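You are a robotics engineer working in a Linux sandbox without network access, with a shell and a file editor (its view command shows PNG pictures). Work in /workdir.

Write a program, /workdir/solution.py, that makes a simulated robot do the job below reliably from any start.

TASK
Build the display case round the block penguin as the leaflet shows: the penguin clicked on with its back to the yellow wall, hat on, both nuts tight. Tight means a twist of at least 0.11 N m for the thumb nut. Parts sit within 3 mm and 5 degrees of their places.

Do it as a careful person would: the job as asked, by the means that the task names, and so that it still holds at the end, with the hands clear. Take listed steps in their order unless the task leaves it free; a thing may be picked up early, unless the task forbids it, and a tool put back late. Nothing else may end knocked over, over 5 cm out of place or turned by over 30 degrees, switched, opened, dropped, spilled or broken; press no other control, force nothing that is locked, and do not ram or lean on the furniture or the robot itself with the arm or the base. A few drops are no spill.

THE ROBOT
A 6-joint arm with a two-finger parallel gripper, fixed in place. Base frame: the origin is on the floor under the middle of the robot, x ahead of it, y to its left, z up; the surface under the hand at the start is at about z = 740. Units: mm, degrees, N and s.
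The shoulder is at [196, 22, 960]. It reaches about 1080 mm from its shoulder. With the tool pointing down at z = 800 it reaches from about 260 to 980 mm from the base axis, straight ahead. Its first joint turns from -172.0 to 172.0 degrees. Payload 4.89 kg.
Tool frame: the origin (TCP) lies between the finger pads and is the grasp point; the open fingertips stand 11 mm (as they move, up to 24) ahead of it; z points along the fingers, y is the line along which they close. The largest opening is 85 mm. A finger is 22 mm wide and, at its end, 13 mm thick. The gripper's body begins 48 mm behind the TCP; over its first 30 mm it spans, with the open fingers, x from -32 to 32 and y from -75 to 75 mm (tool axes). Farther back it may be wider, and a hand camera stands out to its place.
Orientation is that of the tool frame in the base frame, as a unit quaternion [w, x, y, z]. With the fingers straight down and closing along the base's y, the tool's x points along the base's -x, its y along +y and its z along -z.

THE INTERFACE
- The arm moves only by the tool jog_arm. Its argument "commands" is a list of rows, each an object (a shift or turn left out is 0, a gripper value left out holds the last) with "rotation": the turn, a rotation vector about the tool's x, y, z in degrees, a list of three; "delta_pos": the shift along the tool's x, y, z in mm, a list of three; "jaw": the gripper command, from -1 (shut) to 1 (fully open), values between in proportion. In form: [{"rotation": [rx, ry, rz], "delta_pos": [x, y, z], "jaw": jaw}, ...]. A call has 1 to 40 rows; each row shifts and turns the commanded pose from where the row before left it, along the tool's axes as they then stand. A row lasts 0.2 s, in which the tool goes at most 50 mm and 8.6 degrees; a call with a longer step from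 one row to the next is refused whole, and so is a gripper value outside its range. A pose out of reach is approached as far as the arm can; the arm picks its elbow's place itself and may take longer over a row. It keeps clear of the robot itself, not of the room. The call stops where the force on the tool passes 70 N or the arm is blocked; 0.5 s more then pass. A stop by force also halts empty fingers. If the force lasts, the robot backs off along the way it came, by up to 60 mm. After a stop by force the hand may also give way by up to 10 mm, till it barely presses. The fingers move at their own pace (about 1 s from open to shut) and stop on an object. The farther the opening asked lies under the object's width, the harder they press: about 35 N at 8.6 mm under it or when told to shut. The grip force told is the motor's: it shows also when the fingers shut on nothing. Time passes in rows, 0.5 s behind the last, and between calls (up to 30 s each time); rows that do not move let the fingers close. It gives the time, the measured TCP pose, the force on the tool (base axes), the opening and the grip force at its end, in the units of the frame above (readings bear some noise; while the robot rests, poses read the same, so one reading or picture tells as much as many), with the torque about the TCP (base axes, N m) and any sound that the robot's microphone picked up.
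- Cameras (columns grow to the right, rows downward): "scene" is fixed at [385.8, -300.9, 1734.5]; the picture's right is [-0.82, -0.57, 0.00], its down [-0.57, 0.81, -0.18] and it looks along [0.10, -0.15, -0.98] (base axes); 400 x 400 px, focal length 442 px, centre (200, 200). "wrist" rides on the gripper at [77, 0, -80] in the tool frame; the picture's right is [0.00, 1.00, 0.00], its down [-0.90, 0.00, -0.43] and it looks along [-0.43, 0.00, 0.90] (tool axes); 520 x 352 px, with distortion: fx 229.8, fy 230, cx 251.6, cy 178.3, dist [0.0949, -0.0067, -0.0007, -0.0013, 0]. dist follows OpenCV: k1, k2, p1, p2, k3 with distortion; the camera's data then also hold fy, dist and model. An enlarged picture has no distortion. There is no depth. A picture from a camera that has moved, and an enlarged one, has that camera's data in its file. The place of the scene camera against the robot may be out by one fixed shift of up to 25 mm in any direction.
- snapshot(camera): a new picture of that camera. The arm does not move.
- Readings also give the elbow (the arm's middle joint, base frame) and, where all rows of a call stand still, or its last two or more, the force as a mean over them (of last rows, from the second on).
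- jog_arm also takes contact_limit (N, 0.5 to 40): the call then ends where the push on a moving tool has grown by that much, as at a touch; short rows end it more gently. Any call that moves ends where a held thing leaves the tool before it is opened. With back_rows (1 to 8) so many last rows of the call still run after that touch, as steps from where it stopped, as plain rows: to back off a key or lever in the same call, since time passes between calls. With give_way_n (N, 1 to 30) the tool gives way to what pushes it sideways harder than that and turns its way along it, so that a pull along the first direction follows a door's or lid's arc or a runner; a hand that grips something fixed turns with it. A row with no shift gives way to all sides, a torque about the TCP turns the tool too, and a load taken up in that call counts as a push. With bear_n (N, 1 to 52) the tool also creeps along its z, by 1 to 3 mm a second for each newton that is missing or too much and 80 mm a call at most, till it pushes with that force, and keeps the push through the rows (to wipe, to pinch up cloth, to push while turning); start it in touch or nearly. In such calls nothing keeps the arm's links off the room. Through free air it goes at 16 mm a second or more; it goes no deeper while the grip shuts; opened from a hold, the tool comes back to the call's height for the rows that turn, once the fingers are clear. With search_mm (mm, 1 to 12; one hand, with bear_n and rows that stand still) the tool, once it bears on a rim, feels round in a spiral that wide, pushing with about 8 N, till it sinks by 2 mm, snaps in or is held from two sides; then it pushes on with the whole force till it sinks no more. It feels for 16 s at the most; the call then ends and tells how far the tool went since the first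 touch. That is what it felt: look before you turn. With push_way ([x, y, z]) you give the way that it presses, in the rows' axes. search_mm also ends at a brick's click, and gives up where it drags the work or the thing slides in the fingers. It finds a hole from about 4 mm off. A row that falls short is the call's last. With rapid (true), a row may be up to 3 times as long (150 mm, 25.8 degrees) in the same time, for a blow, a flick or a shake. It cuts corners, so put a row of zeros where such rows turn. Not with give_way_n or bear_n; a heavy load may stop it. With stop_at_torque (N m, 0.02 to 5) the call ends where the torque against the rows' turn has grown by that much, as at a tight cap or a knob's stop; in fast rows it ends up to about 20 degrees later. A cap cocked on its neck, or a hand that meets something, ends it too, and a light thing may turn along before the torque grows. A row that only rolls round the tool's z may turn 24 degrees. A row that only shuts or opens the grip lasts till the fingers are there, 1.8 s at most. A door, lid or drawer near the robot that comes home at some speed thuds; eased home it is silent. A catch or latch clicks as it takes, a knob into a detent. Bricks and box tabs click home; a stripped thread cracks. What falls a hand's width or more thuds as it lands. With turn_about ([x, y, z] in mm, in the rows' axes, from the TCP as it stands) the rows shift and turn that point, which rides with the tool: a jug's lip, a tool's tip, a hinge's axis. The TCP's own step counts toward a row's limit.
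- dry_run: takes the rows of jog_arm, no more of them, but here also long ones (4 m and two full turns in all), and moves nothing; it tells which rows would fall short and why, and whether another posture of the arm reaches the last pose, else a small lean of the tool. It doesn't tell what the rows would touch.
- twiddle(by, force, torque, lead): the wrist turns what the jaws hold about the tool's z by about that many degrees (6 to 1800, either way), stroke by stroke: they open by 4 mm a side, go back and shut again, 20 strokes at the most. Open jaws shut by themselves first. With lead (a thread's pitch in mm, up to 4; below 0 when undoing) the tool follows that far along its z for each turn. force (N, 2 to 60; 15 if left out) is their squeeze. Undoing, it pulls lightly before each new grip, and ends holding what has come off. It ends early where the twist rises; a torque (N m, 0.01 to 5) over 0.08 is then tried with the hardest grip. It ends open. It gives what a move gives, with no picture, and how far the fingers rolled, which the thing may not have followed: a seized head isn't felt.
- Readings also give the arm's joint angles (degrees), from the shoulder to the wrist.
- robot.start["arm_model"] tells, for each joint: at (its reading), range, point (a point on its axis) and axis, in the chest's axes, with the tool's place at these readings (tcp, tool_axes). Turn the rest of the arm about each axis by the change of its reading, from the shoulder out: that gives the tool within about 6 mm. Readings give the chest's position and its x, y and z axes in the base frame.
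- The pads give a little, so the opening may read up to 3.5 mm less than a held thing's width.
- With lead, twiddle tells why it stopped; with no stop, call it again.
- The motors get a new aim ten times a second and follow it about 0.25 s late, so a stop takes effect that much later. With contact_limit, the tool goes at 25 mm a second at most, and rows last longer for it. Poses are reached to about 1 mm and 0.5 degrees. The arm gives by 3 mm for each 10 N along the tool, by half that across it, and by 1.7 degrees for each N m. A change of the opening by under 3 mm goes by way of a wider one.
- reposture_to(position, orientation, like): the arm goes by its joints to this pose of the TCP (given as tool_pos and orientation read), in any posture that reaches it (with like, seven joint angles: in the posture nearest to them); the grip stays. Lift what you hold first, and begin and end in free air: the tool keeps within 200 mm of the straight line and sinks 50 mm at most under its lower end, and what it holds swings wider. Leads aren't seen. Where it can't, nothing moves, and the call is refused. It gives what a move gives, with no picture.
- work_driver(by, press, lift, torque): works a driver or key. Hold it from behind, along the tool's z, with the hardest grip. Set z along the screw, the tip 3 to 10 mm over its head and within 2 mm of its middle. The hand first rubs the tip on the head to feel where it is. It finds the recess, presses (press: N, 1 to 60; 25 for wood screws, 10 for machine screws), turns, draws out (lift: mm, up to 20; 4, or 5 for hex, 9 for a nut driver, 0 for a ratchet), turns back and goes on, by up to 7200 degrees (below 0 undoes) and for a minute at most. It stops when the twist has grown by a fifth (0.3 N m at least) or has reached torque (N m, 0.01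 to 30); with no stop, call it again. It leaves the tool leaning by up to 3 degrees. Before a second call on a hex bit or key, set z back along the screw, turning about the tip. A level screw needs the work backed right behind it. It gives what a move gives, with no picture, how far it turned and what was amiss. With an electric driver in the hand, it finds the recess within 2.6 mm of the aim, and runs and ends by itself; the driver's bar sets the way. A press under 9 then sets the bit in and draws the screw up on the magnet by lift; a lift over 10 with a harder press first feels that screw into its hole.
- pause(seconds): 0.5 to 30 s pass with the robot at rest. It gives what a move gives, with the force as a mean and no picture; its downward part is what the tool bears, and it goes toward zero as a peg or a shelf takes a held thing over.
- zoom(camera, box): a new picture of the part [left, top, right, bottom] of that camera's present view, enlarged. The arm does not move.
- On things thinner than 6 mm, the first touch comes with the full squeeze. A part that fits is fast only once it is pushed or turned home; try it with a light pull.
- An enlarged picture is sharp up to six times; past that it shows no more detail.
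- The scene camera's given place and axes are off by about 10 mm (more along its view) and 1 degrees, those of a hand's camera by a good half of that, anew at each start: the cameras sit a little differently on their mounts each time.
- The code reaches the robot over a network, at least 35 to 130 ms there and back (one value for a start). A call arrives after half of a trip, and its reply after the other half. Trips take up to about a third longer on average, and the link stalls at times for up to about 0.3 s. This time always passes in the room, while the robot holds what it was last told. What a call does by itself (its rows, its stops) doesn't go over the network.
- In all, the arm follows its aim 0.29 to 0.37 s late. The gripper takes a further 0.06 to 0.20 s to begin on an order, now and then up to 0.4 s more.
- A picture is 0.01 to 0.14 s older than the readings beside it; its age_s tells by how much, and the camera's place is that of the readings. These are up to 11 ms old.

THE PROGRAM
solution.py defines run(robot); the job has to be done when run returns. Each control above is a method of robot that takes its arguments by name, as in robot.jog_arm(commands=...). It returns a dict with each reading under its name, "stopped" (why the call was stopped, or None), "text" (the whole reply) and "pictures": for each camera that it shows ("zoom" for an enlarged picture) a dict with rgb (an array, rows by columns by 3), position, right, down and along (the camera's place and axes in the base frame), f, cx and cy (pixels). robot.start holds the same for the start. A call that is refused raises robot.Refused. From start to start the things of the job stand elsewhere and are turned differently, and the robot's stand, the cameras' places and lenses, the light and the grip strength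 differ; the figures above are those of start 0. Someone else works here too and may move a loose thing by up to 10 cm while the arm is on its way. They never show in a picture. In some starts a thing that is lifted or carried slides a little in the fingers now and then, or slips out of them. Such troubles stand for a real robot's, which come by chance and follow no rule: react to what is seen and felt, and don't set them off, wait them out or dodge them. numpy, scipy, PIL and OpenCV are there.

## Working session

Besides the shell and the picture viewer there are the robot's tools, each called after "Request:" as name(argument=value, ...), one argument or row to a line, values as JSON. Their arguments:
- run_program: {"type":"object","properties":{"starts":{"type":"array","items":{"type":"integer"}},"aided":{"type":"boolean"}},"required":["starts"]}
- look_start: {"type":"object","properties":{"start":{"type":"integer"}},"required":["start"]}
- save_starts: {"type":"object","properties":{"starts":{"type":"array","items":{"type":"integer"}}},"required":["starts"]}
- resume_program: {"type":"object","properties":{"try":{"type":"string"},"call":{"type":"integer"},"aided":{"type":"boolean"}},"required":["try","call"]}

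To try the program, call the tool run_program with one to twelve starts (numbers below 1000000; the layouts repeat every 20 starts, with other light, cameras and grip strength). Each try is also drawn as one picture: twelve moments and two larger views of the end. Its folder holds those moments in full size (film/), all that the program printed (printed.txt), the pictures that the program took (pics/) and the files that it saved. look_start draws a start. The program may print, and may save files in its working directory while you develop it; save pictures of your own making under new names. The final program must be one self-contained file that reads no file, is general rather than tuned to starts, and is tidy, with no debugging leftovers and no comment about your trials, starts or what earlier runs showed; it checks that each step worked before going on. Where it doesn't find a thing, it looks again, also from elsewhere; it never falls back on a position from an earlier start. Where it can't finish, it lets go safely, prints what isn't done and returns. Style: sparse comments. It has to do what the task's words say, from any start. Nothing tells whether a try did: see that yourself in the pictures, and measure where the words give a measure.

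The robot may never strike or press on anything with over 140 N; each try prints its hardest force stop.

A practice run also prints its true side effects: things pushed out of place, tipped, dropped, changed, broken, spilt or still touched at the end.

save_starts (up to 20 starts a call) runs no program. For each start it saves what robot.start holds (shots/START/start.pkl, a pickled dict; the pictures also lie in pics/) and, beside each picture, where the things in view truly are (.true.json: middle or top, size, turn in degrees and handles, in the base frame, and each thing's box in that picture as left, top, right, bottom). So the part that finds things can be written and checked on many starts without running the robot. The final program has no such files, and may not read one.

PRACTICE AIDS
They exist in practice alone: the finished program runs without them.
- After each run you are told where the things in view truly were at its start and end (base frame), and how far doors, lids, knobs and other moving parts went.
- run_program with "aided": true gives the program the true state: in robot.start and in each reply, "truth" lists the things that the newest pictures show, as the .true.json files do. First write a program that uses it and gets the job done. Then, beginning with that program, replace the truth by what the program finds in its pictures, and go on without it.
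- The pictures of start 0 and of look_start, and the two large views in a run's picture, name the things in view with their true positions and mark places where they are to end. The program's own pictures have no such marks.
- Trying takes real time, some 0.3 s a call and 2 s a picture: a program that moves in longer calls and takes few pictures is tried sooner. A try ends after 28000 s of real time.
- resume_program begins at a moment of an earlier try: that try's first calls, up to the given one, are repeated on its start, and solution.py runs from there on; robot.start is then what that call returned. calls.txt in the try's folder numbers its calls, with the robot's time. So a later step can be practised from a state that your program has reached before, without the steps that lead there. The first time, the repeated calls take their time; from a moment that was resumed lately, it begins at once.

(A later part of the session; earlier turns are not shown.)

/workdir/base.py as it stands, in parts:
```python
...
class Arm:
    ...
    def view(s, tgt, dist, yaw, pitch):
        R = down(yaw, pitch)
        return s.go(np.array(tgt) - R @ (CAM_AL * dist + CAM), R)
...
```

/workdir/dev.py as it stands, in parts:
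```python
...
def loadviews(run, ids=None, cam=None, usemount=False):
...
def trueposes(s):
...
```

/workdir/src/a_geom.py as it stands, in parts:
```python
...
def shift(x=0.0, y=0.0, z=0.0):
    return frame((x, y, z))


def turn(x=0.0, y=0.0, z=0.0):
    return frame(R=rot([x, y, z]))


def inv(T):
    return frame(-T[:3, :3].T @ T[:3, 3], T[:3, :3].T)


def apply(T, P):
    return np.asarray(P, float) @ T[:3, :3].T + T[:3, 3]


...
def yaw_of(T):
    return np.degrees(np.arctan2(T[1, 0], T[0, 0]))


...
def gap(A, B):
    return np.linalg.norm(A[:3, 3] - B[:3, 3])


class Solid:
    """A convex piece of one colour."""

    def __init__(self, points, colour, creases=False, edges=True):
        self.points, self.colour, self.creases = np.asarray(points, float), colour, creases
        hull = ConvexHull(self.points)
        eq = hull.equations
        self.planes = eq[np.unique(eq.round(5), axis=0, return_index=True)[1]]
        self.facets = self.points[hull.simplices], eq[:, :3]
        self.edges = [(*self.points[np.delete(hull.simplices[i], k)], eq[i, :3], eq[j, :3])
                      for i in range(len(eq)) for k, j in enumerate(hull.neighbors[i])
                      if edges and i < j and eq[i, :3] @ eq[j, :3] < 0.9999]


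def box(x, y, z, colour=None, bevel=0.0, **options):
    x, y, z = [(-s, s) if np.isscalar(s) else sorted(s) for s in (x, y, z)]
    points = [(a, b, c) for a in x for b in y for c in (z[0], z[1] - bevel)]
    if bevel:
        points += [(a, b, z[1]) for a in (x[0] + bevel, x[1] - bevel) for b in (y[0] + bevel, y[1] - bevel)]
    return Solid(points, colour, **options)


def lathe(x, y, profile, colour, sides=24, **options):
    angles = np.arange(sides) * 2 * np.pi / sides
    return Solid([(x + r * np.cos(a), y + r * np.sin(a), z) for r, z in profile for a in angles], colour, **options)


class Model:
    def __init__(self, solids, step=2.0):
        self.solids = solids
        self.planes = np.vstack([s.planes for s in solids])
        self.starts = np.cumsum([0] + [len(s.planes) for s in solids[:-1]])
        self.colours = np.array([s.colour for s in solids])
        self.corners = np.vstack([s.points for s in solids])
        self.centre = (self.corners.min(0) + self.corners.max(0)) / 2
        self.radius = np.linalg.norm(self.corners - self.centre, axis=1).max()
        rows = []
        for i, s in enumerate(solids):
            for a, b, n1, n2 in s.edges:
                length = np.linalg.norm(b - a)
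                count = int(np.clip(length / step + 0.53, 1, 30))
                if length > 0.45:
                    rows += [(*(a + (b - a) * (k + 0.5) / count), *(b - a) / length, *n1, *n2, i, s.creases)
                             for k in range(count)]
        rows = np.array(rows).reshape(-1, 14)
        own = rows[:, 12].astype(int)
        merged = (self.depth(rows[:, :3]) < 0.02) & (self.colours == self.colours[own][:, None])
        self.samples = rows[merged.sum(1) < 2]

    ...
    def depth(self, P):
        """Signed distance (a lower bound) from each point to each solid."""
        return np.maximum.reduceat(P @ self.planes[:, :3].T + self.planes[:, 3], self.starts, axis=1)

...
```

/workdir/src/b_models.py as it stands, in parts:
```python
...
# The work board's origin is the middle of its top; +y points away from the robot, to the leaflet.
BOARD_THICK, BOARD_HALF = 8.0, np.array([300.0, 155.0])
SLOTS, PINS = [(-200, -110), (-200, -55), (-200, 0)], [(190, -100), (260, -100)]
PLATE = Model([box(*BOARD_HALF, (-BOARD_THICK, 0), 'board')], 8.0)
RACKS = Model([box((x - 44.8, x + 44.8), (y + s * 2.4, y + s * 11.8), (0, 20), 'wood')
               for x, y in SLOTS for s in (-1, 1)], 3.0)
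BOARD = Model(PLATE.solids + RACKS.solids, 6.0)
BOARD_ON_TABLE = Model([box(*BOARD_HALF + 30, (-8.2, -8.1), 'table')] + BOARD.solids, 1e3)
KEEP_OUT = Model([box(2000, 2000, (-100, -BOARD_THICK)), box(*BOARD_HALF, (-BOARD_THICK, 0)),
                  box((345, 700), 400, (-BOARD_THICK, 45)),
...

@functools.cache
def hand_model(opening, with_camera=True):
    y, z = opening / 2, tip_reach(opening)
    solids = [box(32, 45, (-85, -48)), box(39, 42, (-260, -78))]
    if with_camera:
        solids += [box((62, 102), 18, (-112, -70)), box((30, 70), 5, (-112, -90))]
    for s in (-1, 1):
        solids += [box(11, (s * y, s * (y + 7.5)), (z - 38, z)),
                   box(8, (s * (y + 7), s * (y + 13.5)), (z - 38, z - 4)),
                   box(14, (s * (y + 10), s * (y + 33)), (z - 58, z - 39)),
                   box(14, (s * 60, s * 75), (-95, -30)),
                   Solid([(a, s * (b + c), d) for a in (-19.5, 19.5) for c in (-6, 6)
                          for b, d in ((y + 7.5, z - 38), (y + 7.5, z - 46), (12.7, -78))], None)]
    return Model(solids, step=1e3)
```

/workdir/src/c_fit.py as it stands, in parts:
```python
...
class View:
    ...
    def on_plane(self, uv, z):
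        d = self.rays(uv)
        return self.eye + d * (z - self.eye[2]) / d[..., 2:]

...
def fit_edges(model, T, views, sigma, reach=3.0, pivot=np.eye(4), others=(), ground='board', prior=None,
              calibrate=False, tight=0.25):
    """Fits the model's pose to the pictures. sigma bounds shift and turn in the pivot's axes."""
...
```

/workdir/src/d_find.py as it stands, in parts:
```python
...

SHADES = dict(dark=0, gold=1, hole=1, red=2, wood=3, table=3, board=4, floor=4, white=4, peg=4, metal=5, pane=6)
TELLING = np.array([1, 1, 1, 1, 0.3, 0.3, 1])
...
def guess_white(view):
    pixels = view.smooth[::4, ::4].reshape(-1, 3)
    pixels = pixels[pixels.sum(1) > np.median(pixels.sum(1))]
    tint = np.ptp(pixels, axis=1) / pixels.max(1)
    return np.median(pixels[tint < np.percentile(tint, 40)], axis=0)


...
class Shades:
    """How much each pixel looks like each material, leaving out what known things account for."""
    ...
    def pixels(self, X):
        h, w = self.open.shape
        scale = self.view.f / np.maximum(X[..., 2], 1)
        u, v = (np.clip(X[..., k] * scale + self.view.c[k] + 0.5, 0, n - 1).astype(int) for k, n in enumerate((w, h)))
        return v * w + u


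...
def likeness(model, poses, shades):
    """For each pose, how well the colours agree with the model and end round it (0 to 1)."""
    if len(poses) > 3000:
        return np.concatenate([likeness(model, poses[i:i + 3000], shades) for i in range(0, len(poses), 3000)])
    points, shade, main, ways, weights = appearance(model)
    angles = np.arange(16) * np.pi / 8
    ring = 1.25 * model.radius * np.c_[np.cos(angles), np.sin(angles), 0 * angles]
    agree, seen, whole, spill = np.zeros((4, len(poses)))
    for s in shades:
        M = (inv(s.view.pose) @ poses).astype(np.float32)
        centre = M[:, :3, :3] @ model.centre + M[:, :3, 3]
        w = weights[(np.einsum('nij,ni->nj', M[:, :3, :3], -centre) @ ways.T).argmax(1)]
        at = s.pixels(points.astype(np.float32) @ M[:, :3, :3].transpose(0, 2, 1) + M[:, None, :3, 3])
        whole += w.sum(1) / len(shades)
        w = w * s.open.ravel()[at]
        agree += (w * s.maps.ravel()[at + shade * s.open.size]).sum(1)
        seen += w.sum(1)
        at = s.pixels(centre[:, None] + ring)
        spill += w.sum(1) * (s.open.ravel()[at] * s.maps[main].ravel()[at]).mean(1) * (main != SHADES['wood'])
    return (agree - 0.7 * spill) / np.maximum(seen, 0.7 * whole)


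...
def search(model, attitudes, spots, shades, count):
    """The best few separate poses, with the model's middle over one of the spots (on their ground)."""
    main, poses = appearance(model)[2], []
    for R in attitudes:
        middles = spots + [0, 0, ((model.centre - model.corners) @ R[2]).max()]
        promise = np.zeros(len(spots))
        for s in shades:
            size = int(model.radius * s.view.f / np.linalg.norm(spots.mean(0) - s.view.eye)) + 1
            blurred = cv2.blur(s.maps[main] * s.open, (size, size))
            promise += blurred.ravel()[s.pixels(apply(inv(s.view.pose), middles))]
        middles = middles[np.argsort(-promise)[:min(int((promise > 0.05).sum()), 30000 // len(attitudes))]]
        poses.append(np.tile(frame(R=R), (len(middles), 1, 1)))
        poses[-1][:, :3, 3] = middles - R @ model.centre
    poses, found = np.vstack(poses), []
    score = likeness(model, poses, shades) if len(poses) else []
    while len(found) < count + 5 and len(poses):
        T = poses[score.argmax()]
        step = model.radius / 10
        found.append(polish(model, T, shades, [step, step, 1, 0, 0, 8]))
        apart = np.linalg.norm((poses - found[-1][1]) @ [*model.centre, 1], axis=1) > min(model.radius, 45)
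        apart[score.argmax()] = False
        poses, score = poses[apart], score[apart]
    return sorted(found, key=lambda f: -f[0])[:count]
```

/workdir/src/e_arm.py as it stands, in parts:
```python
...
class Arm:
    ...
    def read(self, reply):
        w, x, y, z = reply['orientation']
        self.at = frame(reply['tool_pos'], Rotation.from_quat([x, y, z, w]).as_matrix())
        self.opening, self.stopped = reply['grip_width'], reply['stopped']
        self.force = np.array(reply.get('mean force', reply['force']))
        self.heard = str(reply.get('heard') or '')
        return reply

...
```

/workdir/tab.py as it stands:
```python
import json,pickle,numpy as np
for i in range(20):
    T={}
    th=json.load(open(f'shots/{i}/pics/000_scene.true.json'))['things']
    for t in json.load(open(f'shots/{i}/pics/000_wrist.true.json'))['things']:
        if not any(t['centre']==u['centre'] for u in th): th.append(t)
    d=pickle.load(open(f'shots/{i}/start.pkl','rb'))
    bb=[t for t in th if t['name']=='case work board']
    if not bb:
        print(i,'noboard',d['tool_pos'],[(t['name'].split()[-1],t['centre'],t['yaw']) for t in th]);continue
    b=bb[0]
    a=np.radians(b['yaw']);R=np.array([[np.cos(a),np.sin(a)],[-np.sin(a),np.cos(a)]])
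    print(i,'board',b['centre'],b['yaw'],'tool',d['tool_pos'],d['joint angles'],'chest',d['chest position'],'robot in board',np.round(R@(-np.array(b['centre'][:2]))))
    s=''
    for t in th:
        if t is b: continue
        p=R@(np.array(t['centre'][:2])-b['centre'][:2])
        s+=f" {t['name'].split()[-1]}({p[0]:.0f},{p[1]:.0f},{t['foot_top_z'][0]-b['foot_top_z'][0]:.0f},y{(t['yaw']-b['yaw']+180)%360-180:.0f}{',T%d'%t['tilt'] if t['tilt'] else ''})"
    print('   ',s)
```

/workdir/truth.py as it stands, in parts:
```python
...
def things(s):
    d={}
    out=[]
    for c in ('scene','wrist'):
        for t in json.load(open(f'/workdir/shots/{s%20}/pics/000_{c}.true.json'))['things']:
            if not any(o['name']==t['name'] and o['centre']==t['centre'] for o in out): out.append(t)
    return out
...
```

```bash
cd /workdir; ls runs; f=$(grep -l "^ax0" runs/*/printed.txt); echo $f; cut -c1-62 $f | awk 'NR<=24 || (NR>72 && NR<=86) || NR>100' | pr -2 -t -w 130; cat src_old/e_arm.py | sed -n 20,75p
```

```text
002_start1
003_start0
004_start0
005_start0
006_start0
007_start0
008_start0
008_start17
008_start2
009_start0
010_start0
011_start0
012_start19
013_start0
014_start0
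015_start20
015_start21
015_start22
015_start23
015_start24
015_start25
015_start26
015_start27
015_start28
015_start29
runs/006_start0/printed.txt
ax0 0.25 [0. 0. 0.] [0. 0. 0.] [-58.8, 13.7, 0.0, 103.8, 117.7	 rot1 0.45 [-0.2 -0.1 -0.1] [-0.14  0.56  0.  ] [-58.7, 14.0, 0
ax0 0.50 [0. 0. 0.] [0. 0. 0.] [-58.8, 13.7, 0.0, 103.8, 117.7	 rot1 0.30 [-0.4 -0.1 -0.1] [-0.14  0.56  0.  ] [-58.7, 14.0, 0
ax0 0.75 [0. 0. 0.] [0. 0. 0.] [-58.8, 13.7, 0.0, 103.8, 117.7	 rot1 0.15 [-0.4 -0.1 -0.1] [-0.14  0.56  0.  ] [-58.7, 14.0, 0
ax0 1.00 [0. 0. 0.] [0. 0. 0.] [-58.8, 13.7, 0.0, 103.8, 117.7	 rot1 -0.00 [-0.4 -0.1 -0.1] [-0.14  0.56  0.  ] [-58.7, 14.0,
ax0 1.25 [0.9 0.2 0.1] [0. 0. 0.] [-58.8, 13.6, 0.0, 104.0, 11	 hop 0.00 [-0.1 -0.9 -0.4] [0. 0. 0.] [-58.9, 13.7, 0.0, 103.8,
ax0 1.50 [0.9 0.2 0.2] [0. 0. 0.] [-58.8, 13.6, 0.0, 104.0, 11	 hop 0.00 [-0.	-0.8 -0.6] [0. 0. 0.] [-58.9, 13.7, 0.0, 103.8,
ax0 1.75 [0.9 0.2 0.2] [0. 0. 0.] [-58.8, 13.6, 0.0, 104.0, 11	 hop 0.00 [ 0.1	 0.  -0.3] [0. 0. 0.] [-58.8, 13.7, 0.0, 103.8,
ax0 2.00 [0.9 0.2 0.2] [0. 0. 0.] [-58.8, 13.6, 0.0, 104.0, 11	 hop 0.00 [ 0.1	 0.  -0.3] [0. 0. 0.] [-58.8, 13.7, 0.0, 103.8,
ax0 2.25 [0.9 0.2 0.2] [0. 0. 0.] [-58.8, 13.6, 0.0, 104.0, 11	 hop 0.25 [ 0.3	 0.  -0.1] [0. 0. 0.] [-58.8, 13.7, 0.0, 103.8,
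ax0 2.50 [0.9 0.2 0.2] [0. 0. 0.] [-58.8, 13.6, 0.0, 104.0, 11	 hop 0.50 [ 0.3	 0.  -0.4] [0. 0. 0.] [-58.8, 13.7, 0.0, 103.8,
ax0 2.75 [ 1.8	0.3 -0. ] [0. 0. 0.] [-58.8, 13.4, 0.0, 104.1,	 hop 0.75 [ 0.4	 0.1 -0.5] [0. 0. 0.] [-58.8, 13.7, 0.0, 103.8,
ax0 3.00 [1.8 0.3 0.1] [0. 0. 0.] [-58.8, 13.4, 0.0, 104.1, 11	 hop 1.00 [ 0.4	 0.1 -0.7] [0. 0. 0.] [-58.8, 13.7, 0.0, 103.8,
ax0 2.75 [1.8 0.3 0.1] [0. 0. 0.] [-58.8, 13.4, 0.0, 104.1, 11	 hop 1.25 [ 1.6 -0.6 -1.1] [0. 0. 0.] [-58.9, 13.5, 0.0, 104.0,
ax0 2.50 [1.8 0.3 0.1] [0. 0. 0.] [-58.8, 13.4, 0.0, 104.1, 11	 hop 1.50 [ 1.3	 0.4 -0.5] [0. 0. 0.] [-58.8, 13.5, 0.0, 104.0,
ax0 2.25 [1.8 0.3 0.1] [0. 0. 0.] [-58.8, 13.4, 0.0, 104.1, 11	 hop 1.75 [ 1.6	 0.4 -0.5] [0. 0. 0.] [-58.8, 13.5, 0.0, 104.1,
ax0 2.00 [0.9 0.4 0.2] [0. 0. 0.] [-58.8, 13.6, 0.0, 104.0, 11	 hop 2.00 [ 1.6	 0.5 -0.5] [0. 0. 0.] [-58.8, 13.5, 0.0, 104.1,
ax0 1.75 [0.9 0.4 0.1] [0. 0. 0.] [-58.8, 13.6, 0.0, 104.0, 11	 z 1 [ 0.1 -0.1	 0.9] [0. 0. 0.] [-58.8, 13.6, 0.0, 104.1, 117.
ax0 1.50 [1.  0.3 0.2] [0. 0. 0.] [-58.8, 13.6, 0.0, 104.0, 11	 z 2 [ 0.2 -0.1	 2. ] [0. 0. 0.] [-58.8, 13.6, 0.0, 104.2, 118.
ax0 1.25 [0.9 0.4 0.2] [0. 0. 0.] [-58.8, 13.6, 0.0, 104.0, 11	 z 3 [ 0.4 -0.1	 2.7] [0. 0. 0.] [-58.8, 13.7, 0.0, 104.3, 118.
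ax0 1.00 [0.9 0.4 0.2] [0. 0. 0.] [-58.8, 13.6, 0.0, 104.0, 11	 z 4 [ 0.2 -0.1	 3.8] [0. 0. 0.] [-58.8, 13.8, 0.0, 104.4, 118.
ax0 0.75 [0.9 0.4 0.2] [0. 0. 0.] [-58.8, 13.6, 0.0, 104.0, 11	 z 5 [0.1 0.1 4.7] [0. 0. 0.] [-58.8, 13.8, 0.0, 104.5, 118.5,
ax0 0.50 [-0.1 -0.   0.1] [0. 0. 0.] [-58.8, 13.7, 0.0, 103.8,	 z 6 [ 0.  -0.1	 6.1] [0. 0. 0.] [-58.8, 13.9, 0.0, 104.5, 118.
ax0 0.25 [-0.1 -0.   0. ] [0. 0. 0.] [-58.8, 13.7, 0.0, 103.8,	 z 7 [ 0.2 -0.1	 6.8] [0. 0. 0.] [-58.8, 14.0, 0.0, 104.6, 118.
ax0 0.00 [-0.1 -0.   0.1] [0. 0. 0.] [-58.8, 13.7, 0.0, 103.8,	 z 8 [ 0.2 -0.1	 7.7] [0. 0. 0.] [-58.8, 14.0, 0.0, 104.7, 119.
rot1 0.15 [-0.1	 0.1  0.1] [-0.14  0.56	 0.  ] [-58.7, 14.0, 0	 z 9 [-1.  -0.2	 8.8] [0. 0. 0.] [-58.8, 14.2, 0.0, 104.6, 119.
rot1 0.30 [-0.1	 0.1  0. ] [-0.14  0.56	 0.  ] [-58.7, 14.0, 0	 z 10 [-0.8 -1.1 10. ] [0. 0. 0.] [-58.9, 14.3, 0.0, 104.7, 119
rot1 0.45 [-0.1 -0.   0. ] [-0.14  0.56	 0.  ] [-58.7, 14.0, 0	 z 11 [-0.8 -0.1 11. ] [0. 0. 0.] [-58.8, 14.4, 0.0, 104.8, 119
rot1 0.60 [0. 0. 0.] [-0.14  0.56  0.  ] [-58.7, 14.0, 0.0, 10	 z 12 [-0.8 -0.3 12.1] [0. 0. 0.] [-58.8, 14.4, 0.0, 104.9, 119
rot1 0.75 [-0.5 -0.1 -0.1] [-0.18  1.07	 0.  ] [-58.7, 14.2, 0	 zc 1 [ 0.6 -0.9 17.5] [0. 0. 0.] [-58.9, 14.7, 0.0, 105.5, 120
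rot1 0.90 [-0.4 -0.1 -0.1] [-0.18  1.07	 0.  ] [-58.7, 14.2, 0	 zc 2 [ 0.3 -0.2 22.2] [0. 0. 0.] [-58.8, 15.0, 0.0, 105.8, 121
rot1 1.05 [-0.4 -0.1 -0.1] [-0.18  1.07	 0.  ] [-58.7, 14.2, 0	 zc 3 [ 0.  -0.2 26.4] [0. 0. 0.] [-58.8, 15.3, 0.0, 106.1, 121
rot1 0.90 [-0.4 -0.1 -0.1] [-0.18  1.07	 0.  ] [-58.7, 14.2, 0	 zc 4 [-0.8 -0.2 32. ] [0. 0. 0.] [-58.8, 15.9, 0.0, 106.3, 122
rot1 0.75 [-0.4 -0.1 -0.1] [-0.18  1.07	 0.  ] [-58.7, 14.2, 0	 zc 5 [-0.3 -0.4 37.2] [0. 0. 0.] [-58.8, 16.2, 0.0, 106.8, 123
rot1 0.60 [-0.4 -0.1 -0.1] [-0.18  1.07	 0.  ] [-58.7, 14.2, 0	 zc 6 [ 0.2 -0.4 41.8] [0. 0. 0.] [-58.8, 16.5, 0.0, 107.2, 123


def split_turn(T):
    """The hand's heading, and its lean from straight down as a rotation vector."""
    axis = np.cross([0, 0, -1], T[:3, 2])
    lean = unit(axis) * np.degrees(np.arctan2(np.linalg.norm(axis), -T[2, 2]))
    return yaw_of(rot(-lean) @ T[:3, :3] @ DOWN[:3, :3]), lean


class Arm:
    def __init__(self, robot):
        self.robot = robot
        self.read(robot.start)
        self.aim = self.at.copy()
        model = robot.start['arm_model']
        self.pivot = np.array(model['point'][0][:2])
        self.side = (np.array(model['tcp'][:2]) - self.pivot) @ model['axis'][1][:2]

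    def read(self, reply):
        w, x, y, z = reply['orientation']
        self.at = frame(reply['tool_pos'], Rotation.from_quat([x, y, z, w]).as_matrix())
        self.opening, self.squeeze = reply['grip_width'], reply['grip_force']
        self.force = np.array(reply.get('mean force', reply['force']))
        self.reply, self.stopped = reply, reply['stopped']
        return reply

    def shoulder_angle(self, T):
        x, y = apply(T, [0, 0, -240])[:2] - self.pivot
        return np.degrees(np.arctan2(y, x) - np.arcsin(np.clip(self.side / np.hypot(x, y), -1, 1)))

    def wrist_angle(self, T):
        return wrap(self.shoulder_angle(T) - split_turn(T)[0])

    def reaches(self, T):
        wrist = apply(T, [0, 0, -240])
        return abs(self.wrist_angle(T)) < WRIST_RANGE and 300 < np.hypot(*wrist[:2]) < 940

    def rows(self, poses, step, jaw=None):
        rows, now = [], self.aim
        for goal in poses:
            ends = [(T[:3, 3], self.shoulder_angle(T) - self.wrist_angle(T), split_turn(T)[1]) for T in (now, goal)]
            (p0, h0, l0), (p1, h1, l1) = ends
            count = int(max(np.linalg.norm(p1 - p0) / step, (abs(h1 - h0) + np.linalg.norm(l1 - l0)) / 8.2)) + 1
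            for k in np.arange(1, count + 1) / count:
                T = frame(p0 + k * (p1 - p0), rot(l0 + k * (l1 - l0))) @ turn(z=h0 + k * (h1 - h0)) @ DOWN
                D, now = inv(now) @ T, T
                rows.append(dict(delta_pos=D[:3, 3].tolist(), rotation=rotvec(D).tolist()))
        if jaw is not None and rows:
            rows[0]['jaw'] = float(np.clip(jaw / 42.5 - 1, -1, 1))
        return rows

    def move(self, *poses, step=45.0, settle=2, jaw=None, **options):
        """Goes through the poses; False if the arm was stopped on the way."""
        rows = self.rows(poses, step, jaw) + [{}] * settle
        for i in range(0, len(rows), 40):
            self.read(self.robot.jog_arm(commands=rows[i:i + 40], **options))
```

```bash
cd /workdir; grep -h "grip \|eased\|snap\|sound\|heard" runs/007_start0/printed.txt runs/009_start0/printed.txt | cut -c1-230 | head -24; grep -rhi "leaves\|left the\|slipped\|no longer" runs/*/printed.txt runs/*/calls.txt | cut -c1-250 | head; python3 tab.py 2>/dev/null | head -50 | cut -c1-200
```

```text
[ 12 31s] grip 31.9 34.3 [-0.03  0.05  0.06]
[ 18 42s]     jog_arm {'contact_limit': 6} -> stopped in row 5: the force on the tool changed by as much as was asked; the commanded pose now lies on the row's line, as far along as the tool got [463.1, -407.4, 850.0] F [-2.0, -1.
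[ 20 45s] eased [-3.22 -2.18  1.41]
[ 27 57s] grip 31.9 34.7 [-0.18  0.06  0.13]
[ 34 68s]     jog_arm {'contact_limit': 25} -> stopped in row 12: the force on the tool changed by as much as was asked; the commanded pose now lies on the row's line, as far along as the tool got [463.9, -407.4, 863.2] F [-2.7, 3
[ 35 70s] eased [-2.69  2.04  1.27]
[ 42 80s] grip 18.0 35.2 [0.37 0.11 0.05]
[ 50 96s] eased [ 0.29 -0.14  0.17]
[ 57 108s] grip 17.9 34.7 [0.31 0.11 0.2 ]
[ 65 125s] eased [0.04 0.   4.53]
[ 72 137s] grip 3.2 30.1 [-0.67  0.79  0.13]
[ 80 156s] eased [0.32 0.64 0.59]
[ 87 170s] grip 3.3 29.7 [-1.2   1.27 -0.03]
[ 95 189s] eased [0.18 0.35 0.27]
[102 203s] grip 3.2 29.5 [-0.41  0.3   0.01]
[  6 203s] grip 2.9 29.6 [-0.41  0.29  0.23]
[ 14 220s] eased [-0.35  0.63  3.64]
[ 21 232s] grip 25.5 34.9 [-0.17  0.05  0.39]
[ 28 244s] eased [-0.44 -0.06 -0.08]
[ 35 254s] grip 22.6 35.3 [ 0.16  0.15 -0.09]
[ 48 432s] eased [ 0.06 -0.32 -0.43]
[ 55 443s] grip 21.3 34.6 [ 5.53  7.41 17.34]
[ 68 613s] eased [ 0.41 -0.3   0.03]
0 board [501.0, -436.0, 754.0] -135.0 tool [258.3, -387.7, 1021.6] [-80.8, -8.1, 0.0, 115.5, 107.4, 90.0, -80.8] chest [0.2, -0.1, 959.9] robot in board [  46. -663.]
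     plinth(6,-47,8,y-92) post(190,-100,8,y0) post(260,-101,8,y0) pane(-201,-107,8,y0,T2) pane(-201,-52,8,y0,T2) pane(-200,2,8,y0,T2) lid(273,75,8,y-12) penguin(130,-33,8,y12) hat(-31,93,8,y147) nut(1
1 noboard [218.1, -556.0, 1016.5] [('plinth', [467.0, -387.0, 815.0], -56.0), ('post', [345.0, -496.0, 798.0], -139.0), ('post', [292.0, -542.0, 798.0], -139.0), ('pane', [634.0, -234.0, 797.0], -139.
2 board [539.0, -433.0, 754.0] -135.0 tool [500.8, -294.9, 1064.7] [-48.4, 3.9, 0.0, 97.5, 101.4, 90.0, -48.4] chest [0.0, 0.1, 959.9] robot in board [  75. -687.]
     plinth(-0,-55,8,y0) post(190,-100,8,y0) post(260,-99,8,y0) pane(-200,-110,8,y0,T2) pane(-200,-54,8,y0,T2) pane(-200,1,8,y0,T2) lid(255,99,8,y-38) penguin(27,144,8,y-109) hat(18,45,8,y165) nut(98,
3 board [570.0, -434.0, 754.0] -135.0 tool [440.0, -333.4, 1107.7] [-56.6, -0.4, 0.0, 95.6, 95.2, 90.0, -56.6] chest [-0.0, -0.2, 959.9] robot in board [  96. -710.]
     plinth(-19,76,8,y-132) post(189,-101,8,y0) post(260,-101,8,y0) pane(-201,-107,8,y0,T2) pane(-200,-52,8,y0,T2) pane(-200,4,8,y0,T2) lid(260,57,8,y-78) penguin(122,80,8,y-99) hat(93,-74,8,y3) nut(-
4 noboard [559.9, -25.8, 1042.4] [('plinth', [477.0, -371.0, 815.0], -69.0), ('post', [284.0, -515.0, 798.0], -135.0), ('post', [235.0, -564.0, 798.0], -135.0), ('pane', [555.0, -234.0, 797.0], -135.0
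5 board [482.0, -289.0, 754.0] -136.0 tool [559.1, 40.1, 1047.3] [-10.9, 0.3, 0.0, 103.8, 104.1, 90.0, -10.9] chest [0.1, -0.1, 959.8] robot in board [ 146. -543.]
     plinth(38,-64,8,y-117) post(189,-101,8,y0) post(259,-102,8,y0) pane(-200,-107,8,y0,T2) pane(-200,-52,8,y0,T2) pane(-199,4,8,y0,T2) lid(245,96,8,y-141) penguin(96,108,8,y-155) hat(-79,76,8,y94) nu
6 noboard [183.3, -449.0, 1008.8] [('plinth', [570.0, -435.0, 815.0], -143.0), ('post', [354.0, -562.0, 798.0], -137.0), ('post', [303.0, -609.0, 798.0], -137.0), ('pane', [635.0, -291.0, 797.0], -137
7 board [447.0, -342.0, 754.0] -137.0 tool [257.3, -377.1, 1048.2] [-80.7, -10.6, 0.0, 113.5, 102.9, 90.0, -80.7] chest [-0.1, 0.2, 960.1] robot in board [  94. -555.]
     plinth(-5,-42,8,y13) post(190,-99,8,y0) post(260,-100,8,y0) pane(-200,-109,8,y0,T2) pane(-200,-54,8,y0,T2) pane(-200,2,8,y0,T2) lid(177,69,8,y-1) penguin(295,-11,8,y167) hat(-278,-68,8,y-64) nut(
8 noboard [560.4, 6.0, 1069.1] [('plinth', [434.0, -372.0, 815.0], -30.0), ('post', [284.0, -489.0, 798.0], -138.0), ('post', [232.0, -537.0, 798.0], -138.0), ('pane', [566.0, -220.0, 797.0], -138.0),
9 board [514.0, -480.0, 754.0] -134.0 tool [414.0, -302.3, 1104.3] [-57.2, -6.0, 0.0, 101.3, 95.3, 90.0, -57.2] chest [0.1, -0.0, 959.9] robot in board [  12. -703.]
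     plinth(51,-91,8,y86) post(189,-101,8,y0) post(259,-101,8,y0) pane(-201,-108,8,y0,T2) pane(-200,-53,8,y0,T2) pane(-200,3,8,y0,T2) lid(186,105,8,y85) penguin(296,145,8,y64) hat(-180,78,8,y2) nut(-3
10 noboard [419.4, -201.1, 1054.4] [('plinth', [481.0, -509.0, 815.0], -135.0), ('post', [315.0, -612.0, 798.0], -135.0), ('post', [265.0, -661.0, 798.0], -135.0), ('pane', [584.0, -330.0, 797.0], -13
11 board [602.0, -325.0, 754.0] -136.0 tool [567.3, -289.7, 1085.0] [-43.0, 10.8, 0.0, 86.5, 97.4, 90.0, -43.0] chest [0.2, 0.1, 959.8] robot in board [ 207. -652.]
     plinth(-13,44,8,y-94) post(190,-101,8,y0) post(259,-102,8,y0) pane(-200,-108,8,y0,T2) pane(-200,-53,8,y0,T2) pane(-199,2,8,y0,T2) lid(269,2,8,y141) penguin(98,-90,8,y98) hat(134,89,8,y-102) nut(-
12 noboard [128.6, -628.6, 1025.8] [('plinth', [557.0, -423.0, 815.0], 43.0), ('post', [391.0, -546.0, 798.0], -135.0), ('post', [342.0, -595.0, 798.0], -135.0), ('pane', [659.0, -262.0, 797.0], -135.
13 noboard [312.6, -339.2, 1106.6] [('plinth', [584.0, -408.0, 815.0], -136.0), ('post', [416.0, -507.0, 798.0], -136.0), ('post', [365.0, -555.0, 798.0], -136.0), ('pane', [692.0, -231.0, 797.0], -13
14 board [449.0, -407.0, 754.0] -135.0 tool [490.2, -150.4, 1101.8] [-36.4, -7.4, 0.0, 102.9, 95.5, 90.0, -36.3] chest [0.1, 0.0, 960.1] robot in board [  30. -605.]
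     plinth(66,102,8,y-76) post(190,-100,8,y0) post(260,-100,8,y0) pane(-200,-108,8,y0,T2) pane(-201,-54,8,y0,T2) pane(-200,1,8,y0,T2) lid(275,78,8,y-70) penguin(-1,-139,8,y-81) hat(-100,25,8,y-94) nu
15 board [458.0, -301.0, 754.0] -136.0 tool [333.1, -398.3, 1046.9] [-71.7, -2.2, 0.0, 106.3, 104.1, 90.0, -71.7] chest [0.1, -0.1, 959.9] robot in board [ 120. -535.]
     plinth(0,-54,8,y0) post(190,-99,8,y0) post(260,-98,8,y0) pane(-199,-110,8,y0,T2) pane(-200,-54,8,y0,T2) pane(-200,0,8,y0,T2) lid(248,81,8,y-175) penguin(139,-117,8,y-83) hat(-124,163,0,y82,T20) n
16 board [513.0, -339.0, 754.0] -137.0 tool [354.3, -346.5, 1010.0] [-66.8, -4.7, 0.0, 114.3, 109.6, 90.0, -66.8] chest [-0.0, 0.1, 960.0] robot in board [ 144. -598.]
     plinth(-15,47,8,y-95) post(190,-100,8,y0) post(259,-101,8,y0) pane(-201,-107,8,y0,T2) pane(-201,-52,8,y0,T2) pane(-200,3,8,y0,T2) lid(221,23,8,y-105) penguin(142,-101,8,y83) hat(58,-169,0,y11,T15
17 board [528.0, -337.0, 754.0] -133.0 tool [350.2, -355.9, 1048.7] [-67.8, -5.7, 0.0, 109.3, 103.6, 90.0, -67.8] chest [0.0, -0.2, 960.0] robot in board [ 114. -616.]
     plinth(0,4,8,y20) post(190,-100,8,y0) post(260,-100,8,y0) pane(-200,-108,8,y0,T2) pane(-200,-54,8,y0,T2) pane(-199,1,8,y0,T2) lid(170,83,8,y-71) penguin(16,123,8,y179) hat(-117,-162,0,y156,T18) n
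18 board [430.0, -415.0, 754.0] -137.0 tool [196.3, -402.2, 1014.9] [-89.7, -9.4, 0.0, 117.6, 108.2, 90.0, -89.7] chest [-0.1, -0.1, 959.9] robot in board [  31. -597.]
     plinth(63,-50,8,y176) post(189,-101,8,y0) post(260,-101,8,y0) pane(-201,-108,8,y0,T2) pane(-200,-53,8,y0,T2) pane(-200,2,8,y0,T2) lid(220,79,8,y4) penguin(-144,104,8,y131) hat(107,50,8,y153) nut(
19 board [400.0, -444.0, 754.0] -136.0 tool [375.7, -397.2, 1088.3] [-66.8, 0.2, 0.0, 97.9, 98.0, 90.0, -66.8] chest [-0.0, -0.0, 960.0] robot in board [ -21. -597.]
     plinth(1,-3,8,y-177) post(190,-100,8,y0) post(260,-101,8,y0) pane(-200,-107,8,y0,T2) pane(-200,-53,8,y0,T2) pane(-199,2,8,y0,T2) lid(149,106,8,y13) penguin(261,-31,8,y-109) hat(-115,124,8,y54) nu
```

View /workdir/runs/009_start0/film.png

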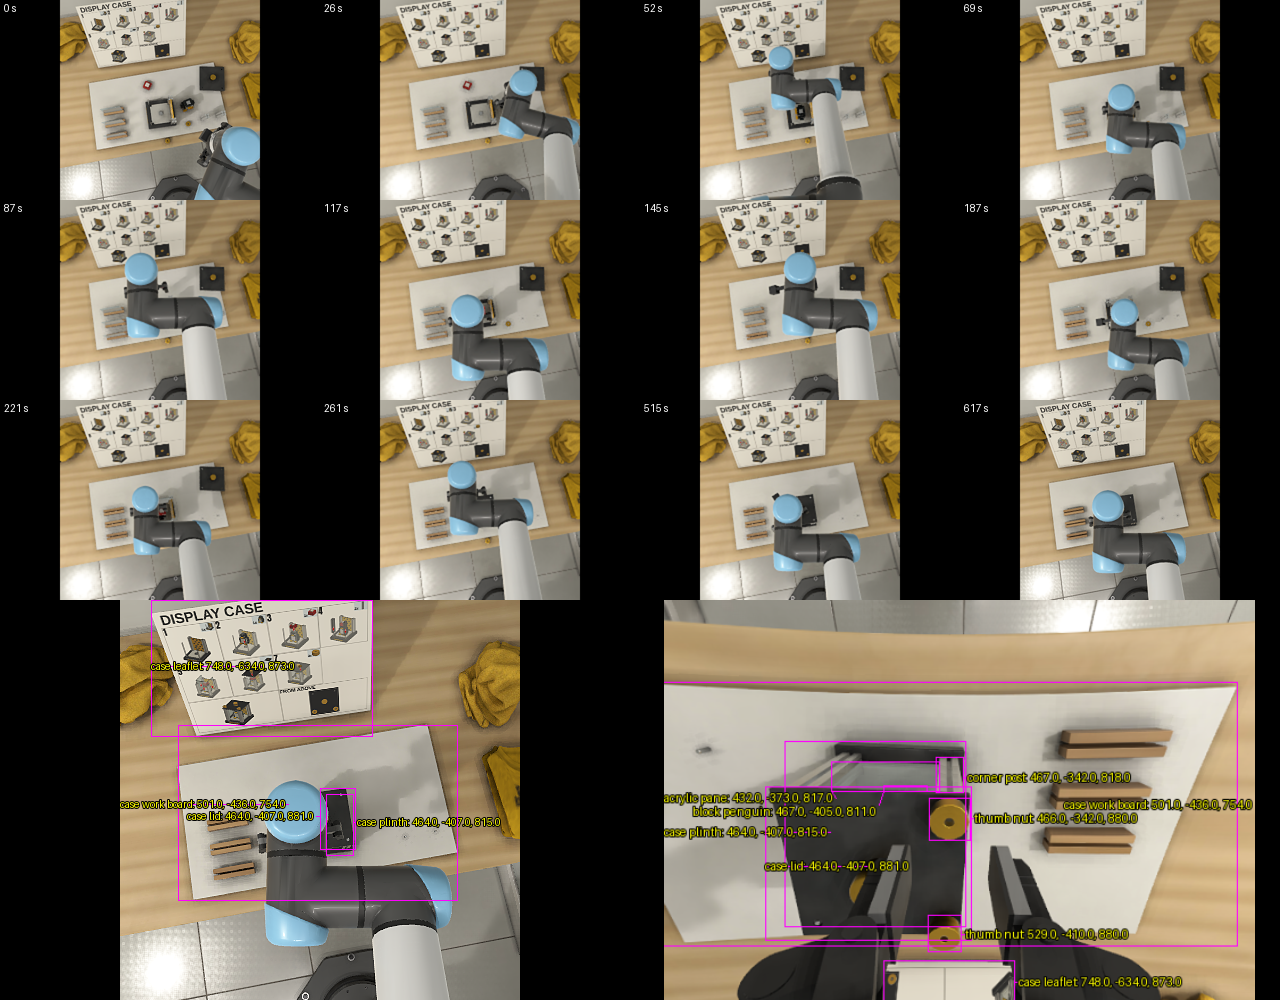

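```bash
cd /workdir; python3 - <<'E'
import re
p='src/b_models.py'; s=open(p).read()
s=s.replace("""RACKS = Model([box((x - 44.8, x + 44.8), (y + s * 2.4, y + s * 11.8), (0, 20), 'wood')
               for x, y in SLOTS for s in (-1, 1)], 3.0)
BOARD = Model(PLATE.solids + RACKS.solids, 6.0)
BOARD_ON_TABLE = Model([box(*BOARD_HALF + 30, (-8.2, -8.1), 'table')] + BOARD.solids, 1e3)
""","""RACKS = Model([box((x - 44.8, x + 44.8), (y + s * 2.4, y + s * 11.8), (0, RACK_HEIGHT), 'wood')
               for x, y in SLOTS for s in (-1, 1)]
              + [lathe(x, y, [(2.4, 0), (2.4, RACK_HEIGHT)], 'metal', 6, edges=False) for x, y in PINS], 3.0)
BOARD = Model([box(*BOARD_HALF, (-BOARD_THICK, 0), 'board')] + RACKS.solids, 6.0)
""")
s=s.replace("PLATE = Model([box(*BOARD_HALF, (-BOARD_THICK, 0), 'board')], 8.0)\n","")
s=s.replace("BOARD_THICK, BOARD_HALF = 8.0, np.array([300.0, 155.0])","BOARD_THICK, BOARD_HALF, RACK_HEIGHT = 8.0, np.array([300.0, 155.0]), 20.0")
s=s.replace("""                   box(8, (s * (y + 7), s * (y + 13.5)), (z - 38, z - 4)),
""","""                   Solid([(a, s * (y + b), z - c) for a in (-11, 11)
                          for b, c in ((7, 4), (13.5, 4), (33, 45), (7, 45))], None),
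""")
s+='''

WRIST = Model([box((-48, 160), 55, (-300, -190))], 1e3)


def clearance(model, T, things, enough=12.0):
    """A lower bound of the distance between the model and the things."""
    for other, U in things:
        for a, b, M in ((model, other, inv(T) @ U), (other, model, inv(U) @ T)):
            P = apply(M, b.skin)
            P = P[(np.abs(P - a.centre) < a.half + max(enough, 0)).all(1)]
            if not len(P):
                break
            enough = min(enough, a.depth(P).min())
    return enough
'''
open(p,'w').write(s)
p='src/a_geom.py'; s=open(p).read()
s=s.replace("""        self.centre = (self.corners.min(0) + self.corners.max(0)) / 2
""","""        self.half = np.ptp(self.corners, axis=0) / 2
        self.centre = self.corners.min(0) + self.half
""")
s=s.replace('''class Solid:''','''def lattice(xs, ys):
    return np.stack(np.broadcast_arrays(np.asarray(xs)[None], np.asarray(ys)[:, None], 0.0), -1)


class Solid:''')
open(p,'w').write(s)
p='src/d_find.py'; s=open(p).read()
s=s.replace("wood=3, table=3, board=4","wood=3, board=4")
s=s.replace(" * (main != SHADES['wood'])","")
s=s.replace('''@functools.cache
def appearance(model):''','''def find_board(shades, middle):
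    """Matches the plain board, its racks and the wood round it to the picture laid flat."""
    cell = 5.0
    plan = lattice(np.arange(-66, 67) * cell, np.arange(-37, 38) * cell)
    inset = (BOARD_HALF - np.abs(plan[..., :2])).min(2)
    pattern = np.where(inset < 0, -1, np.where(inset < 30, 1, 0.2))
    pattern[RACKS.depth(plan.reshape(-1, 3) + [0, 0, 5]).min(1).reshape(inset.shape) < 2.5] = -4
    ground = lattice(np.arange(-126, 127) * cell, np.arange(-97, 98) * cell)
    plain = ((shades.maps[SHADES['board']] - shades.maps[SHADES['wood']]) * shades.open).ravel()
    found = []
    for yaw in range(0, 360, 3):
        T = shift(*middle) @ turn(z=yaw)
        flat = plain[shades.pixels(apply(inv(shades.view.pose) @ T, ground))]
        _, score, _, at = cv2.minMaxLoc(cv2.matchTemplate(flat, pattern.astype(np.float32), cv2.TM_CCORR))
        found.append((score / np.abs(pattern).sum(), T @ shift(*(np.array(at) - 60) * cell)))
    return max(found, key=lambda f: f[0])


@functools.cache
def appearance(model):''')
s=s.replace("""    return sorted(found, key=lambda f: -f[0])[:count]""","""    found.sort(key=lambda f: -f[0])
    return [(score, T) for i, (score, T) in enumerate(found)
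            if all(gap(T @ shift(*model.centre), U @ shift(*model.centre)) > 15 for _, U in found[:i])][:count]""")
open(p,'w').write(s)
E
cat > e7.py <<'E'
exec(open('dev.py').read())
import time
for s in range(20,30):
    t0=time.time()
    vs=loadviews(f'015_start{s}');tp,B0=trueposes(s)
    W=guess_white(vs[0]);sh=Shades(vs[0],W)
    C=vs[0].on_plane(vs[0].c,748)
    sc,B=find_board(sh,C)
    D=inv(B0)@B;print(s,'board %.2f'%sc,D[:3,3],'%.1f'%yaw_of(D),'%.1fs'%(time.time()-t0),end='')
    f=fit_edges(BOARD,B,vs,[10,10,8,0,0,2],20,ground='wood');B=f.T;D=inv(B0)@B;print('    fit %.2f %d'%(f.share,f.count),D[:3,3],'%.1f'%yaw_of(D))
E
export OMP_NUM_THREADS=1; python3 e7.py
```

```text
20 board 0.61 [ 1.55 -7.18  0.  ] 0.2 0.7s    fit 0.74 760 [ 3.33 -6.36  5.4 ] -0.2
21 board 0.64 [-8.18  0.87  0.  ] 1.0 0.7s    fit 0.70 753 [-2.61 -1.02  1.62] 0.1
22 board 0.43 [10.77 -4.54  0.  ] -0.2 0.7s    fit 0.73 759 [-0.83 -6.03 -9.35] 0.0
23 board 0.52 [-4.5  -3.76  0.  ] 0.4 0.6s    fit 0.75 781 [ -9.53  -1.57 -11.36] 0.1
24 board 0.65 [-7.72  3.42  0.  ] 0.2 0.7s    fit 0.76 801 [-3.49  3.34 -1.99] 0.0
25 board 0.56 [-8.85  2.92  0.  ] 1.4 0.7s    fit 0.73 742 [-4.03 -0.84  4.1 ] -0.2
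26 board 0.48 [3.43 3.34 0.  ] 2.3 0.7s    fit 0.73 771 [  1.9    2.88 -11.85] 0.3
27 board 0.60 [14.65 -3.02  0.  ] 1.9 0.7s    fit 0.53 574 [10.29 -4.09 -0.39] 0.6
28 board 0.64 [-5.7  -4.88  0.  ] -0.4 0.6s    fit 0.72 760 [-2.75 -4.12  7.82] -0.1
29 board 0.55 [-6.04  4.03  0.  ] -0.7 0.6s    fit 0.74 730 [-3.51  2.94 -0.14] -0.0
```

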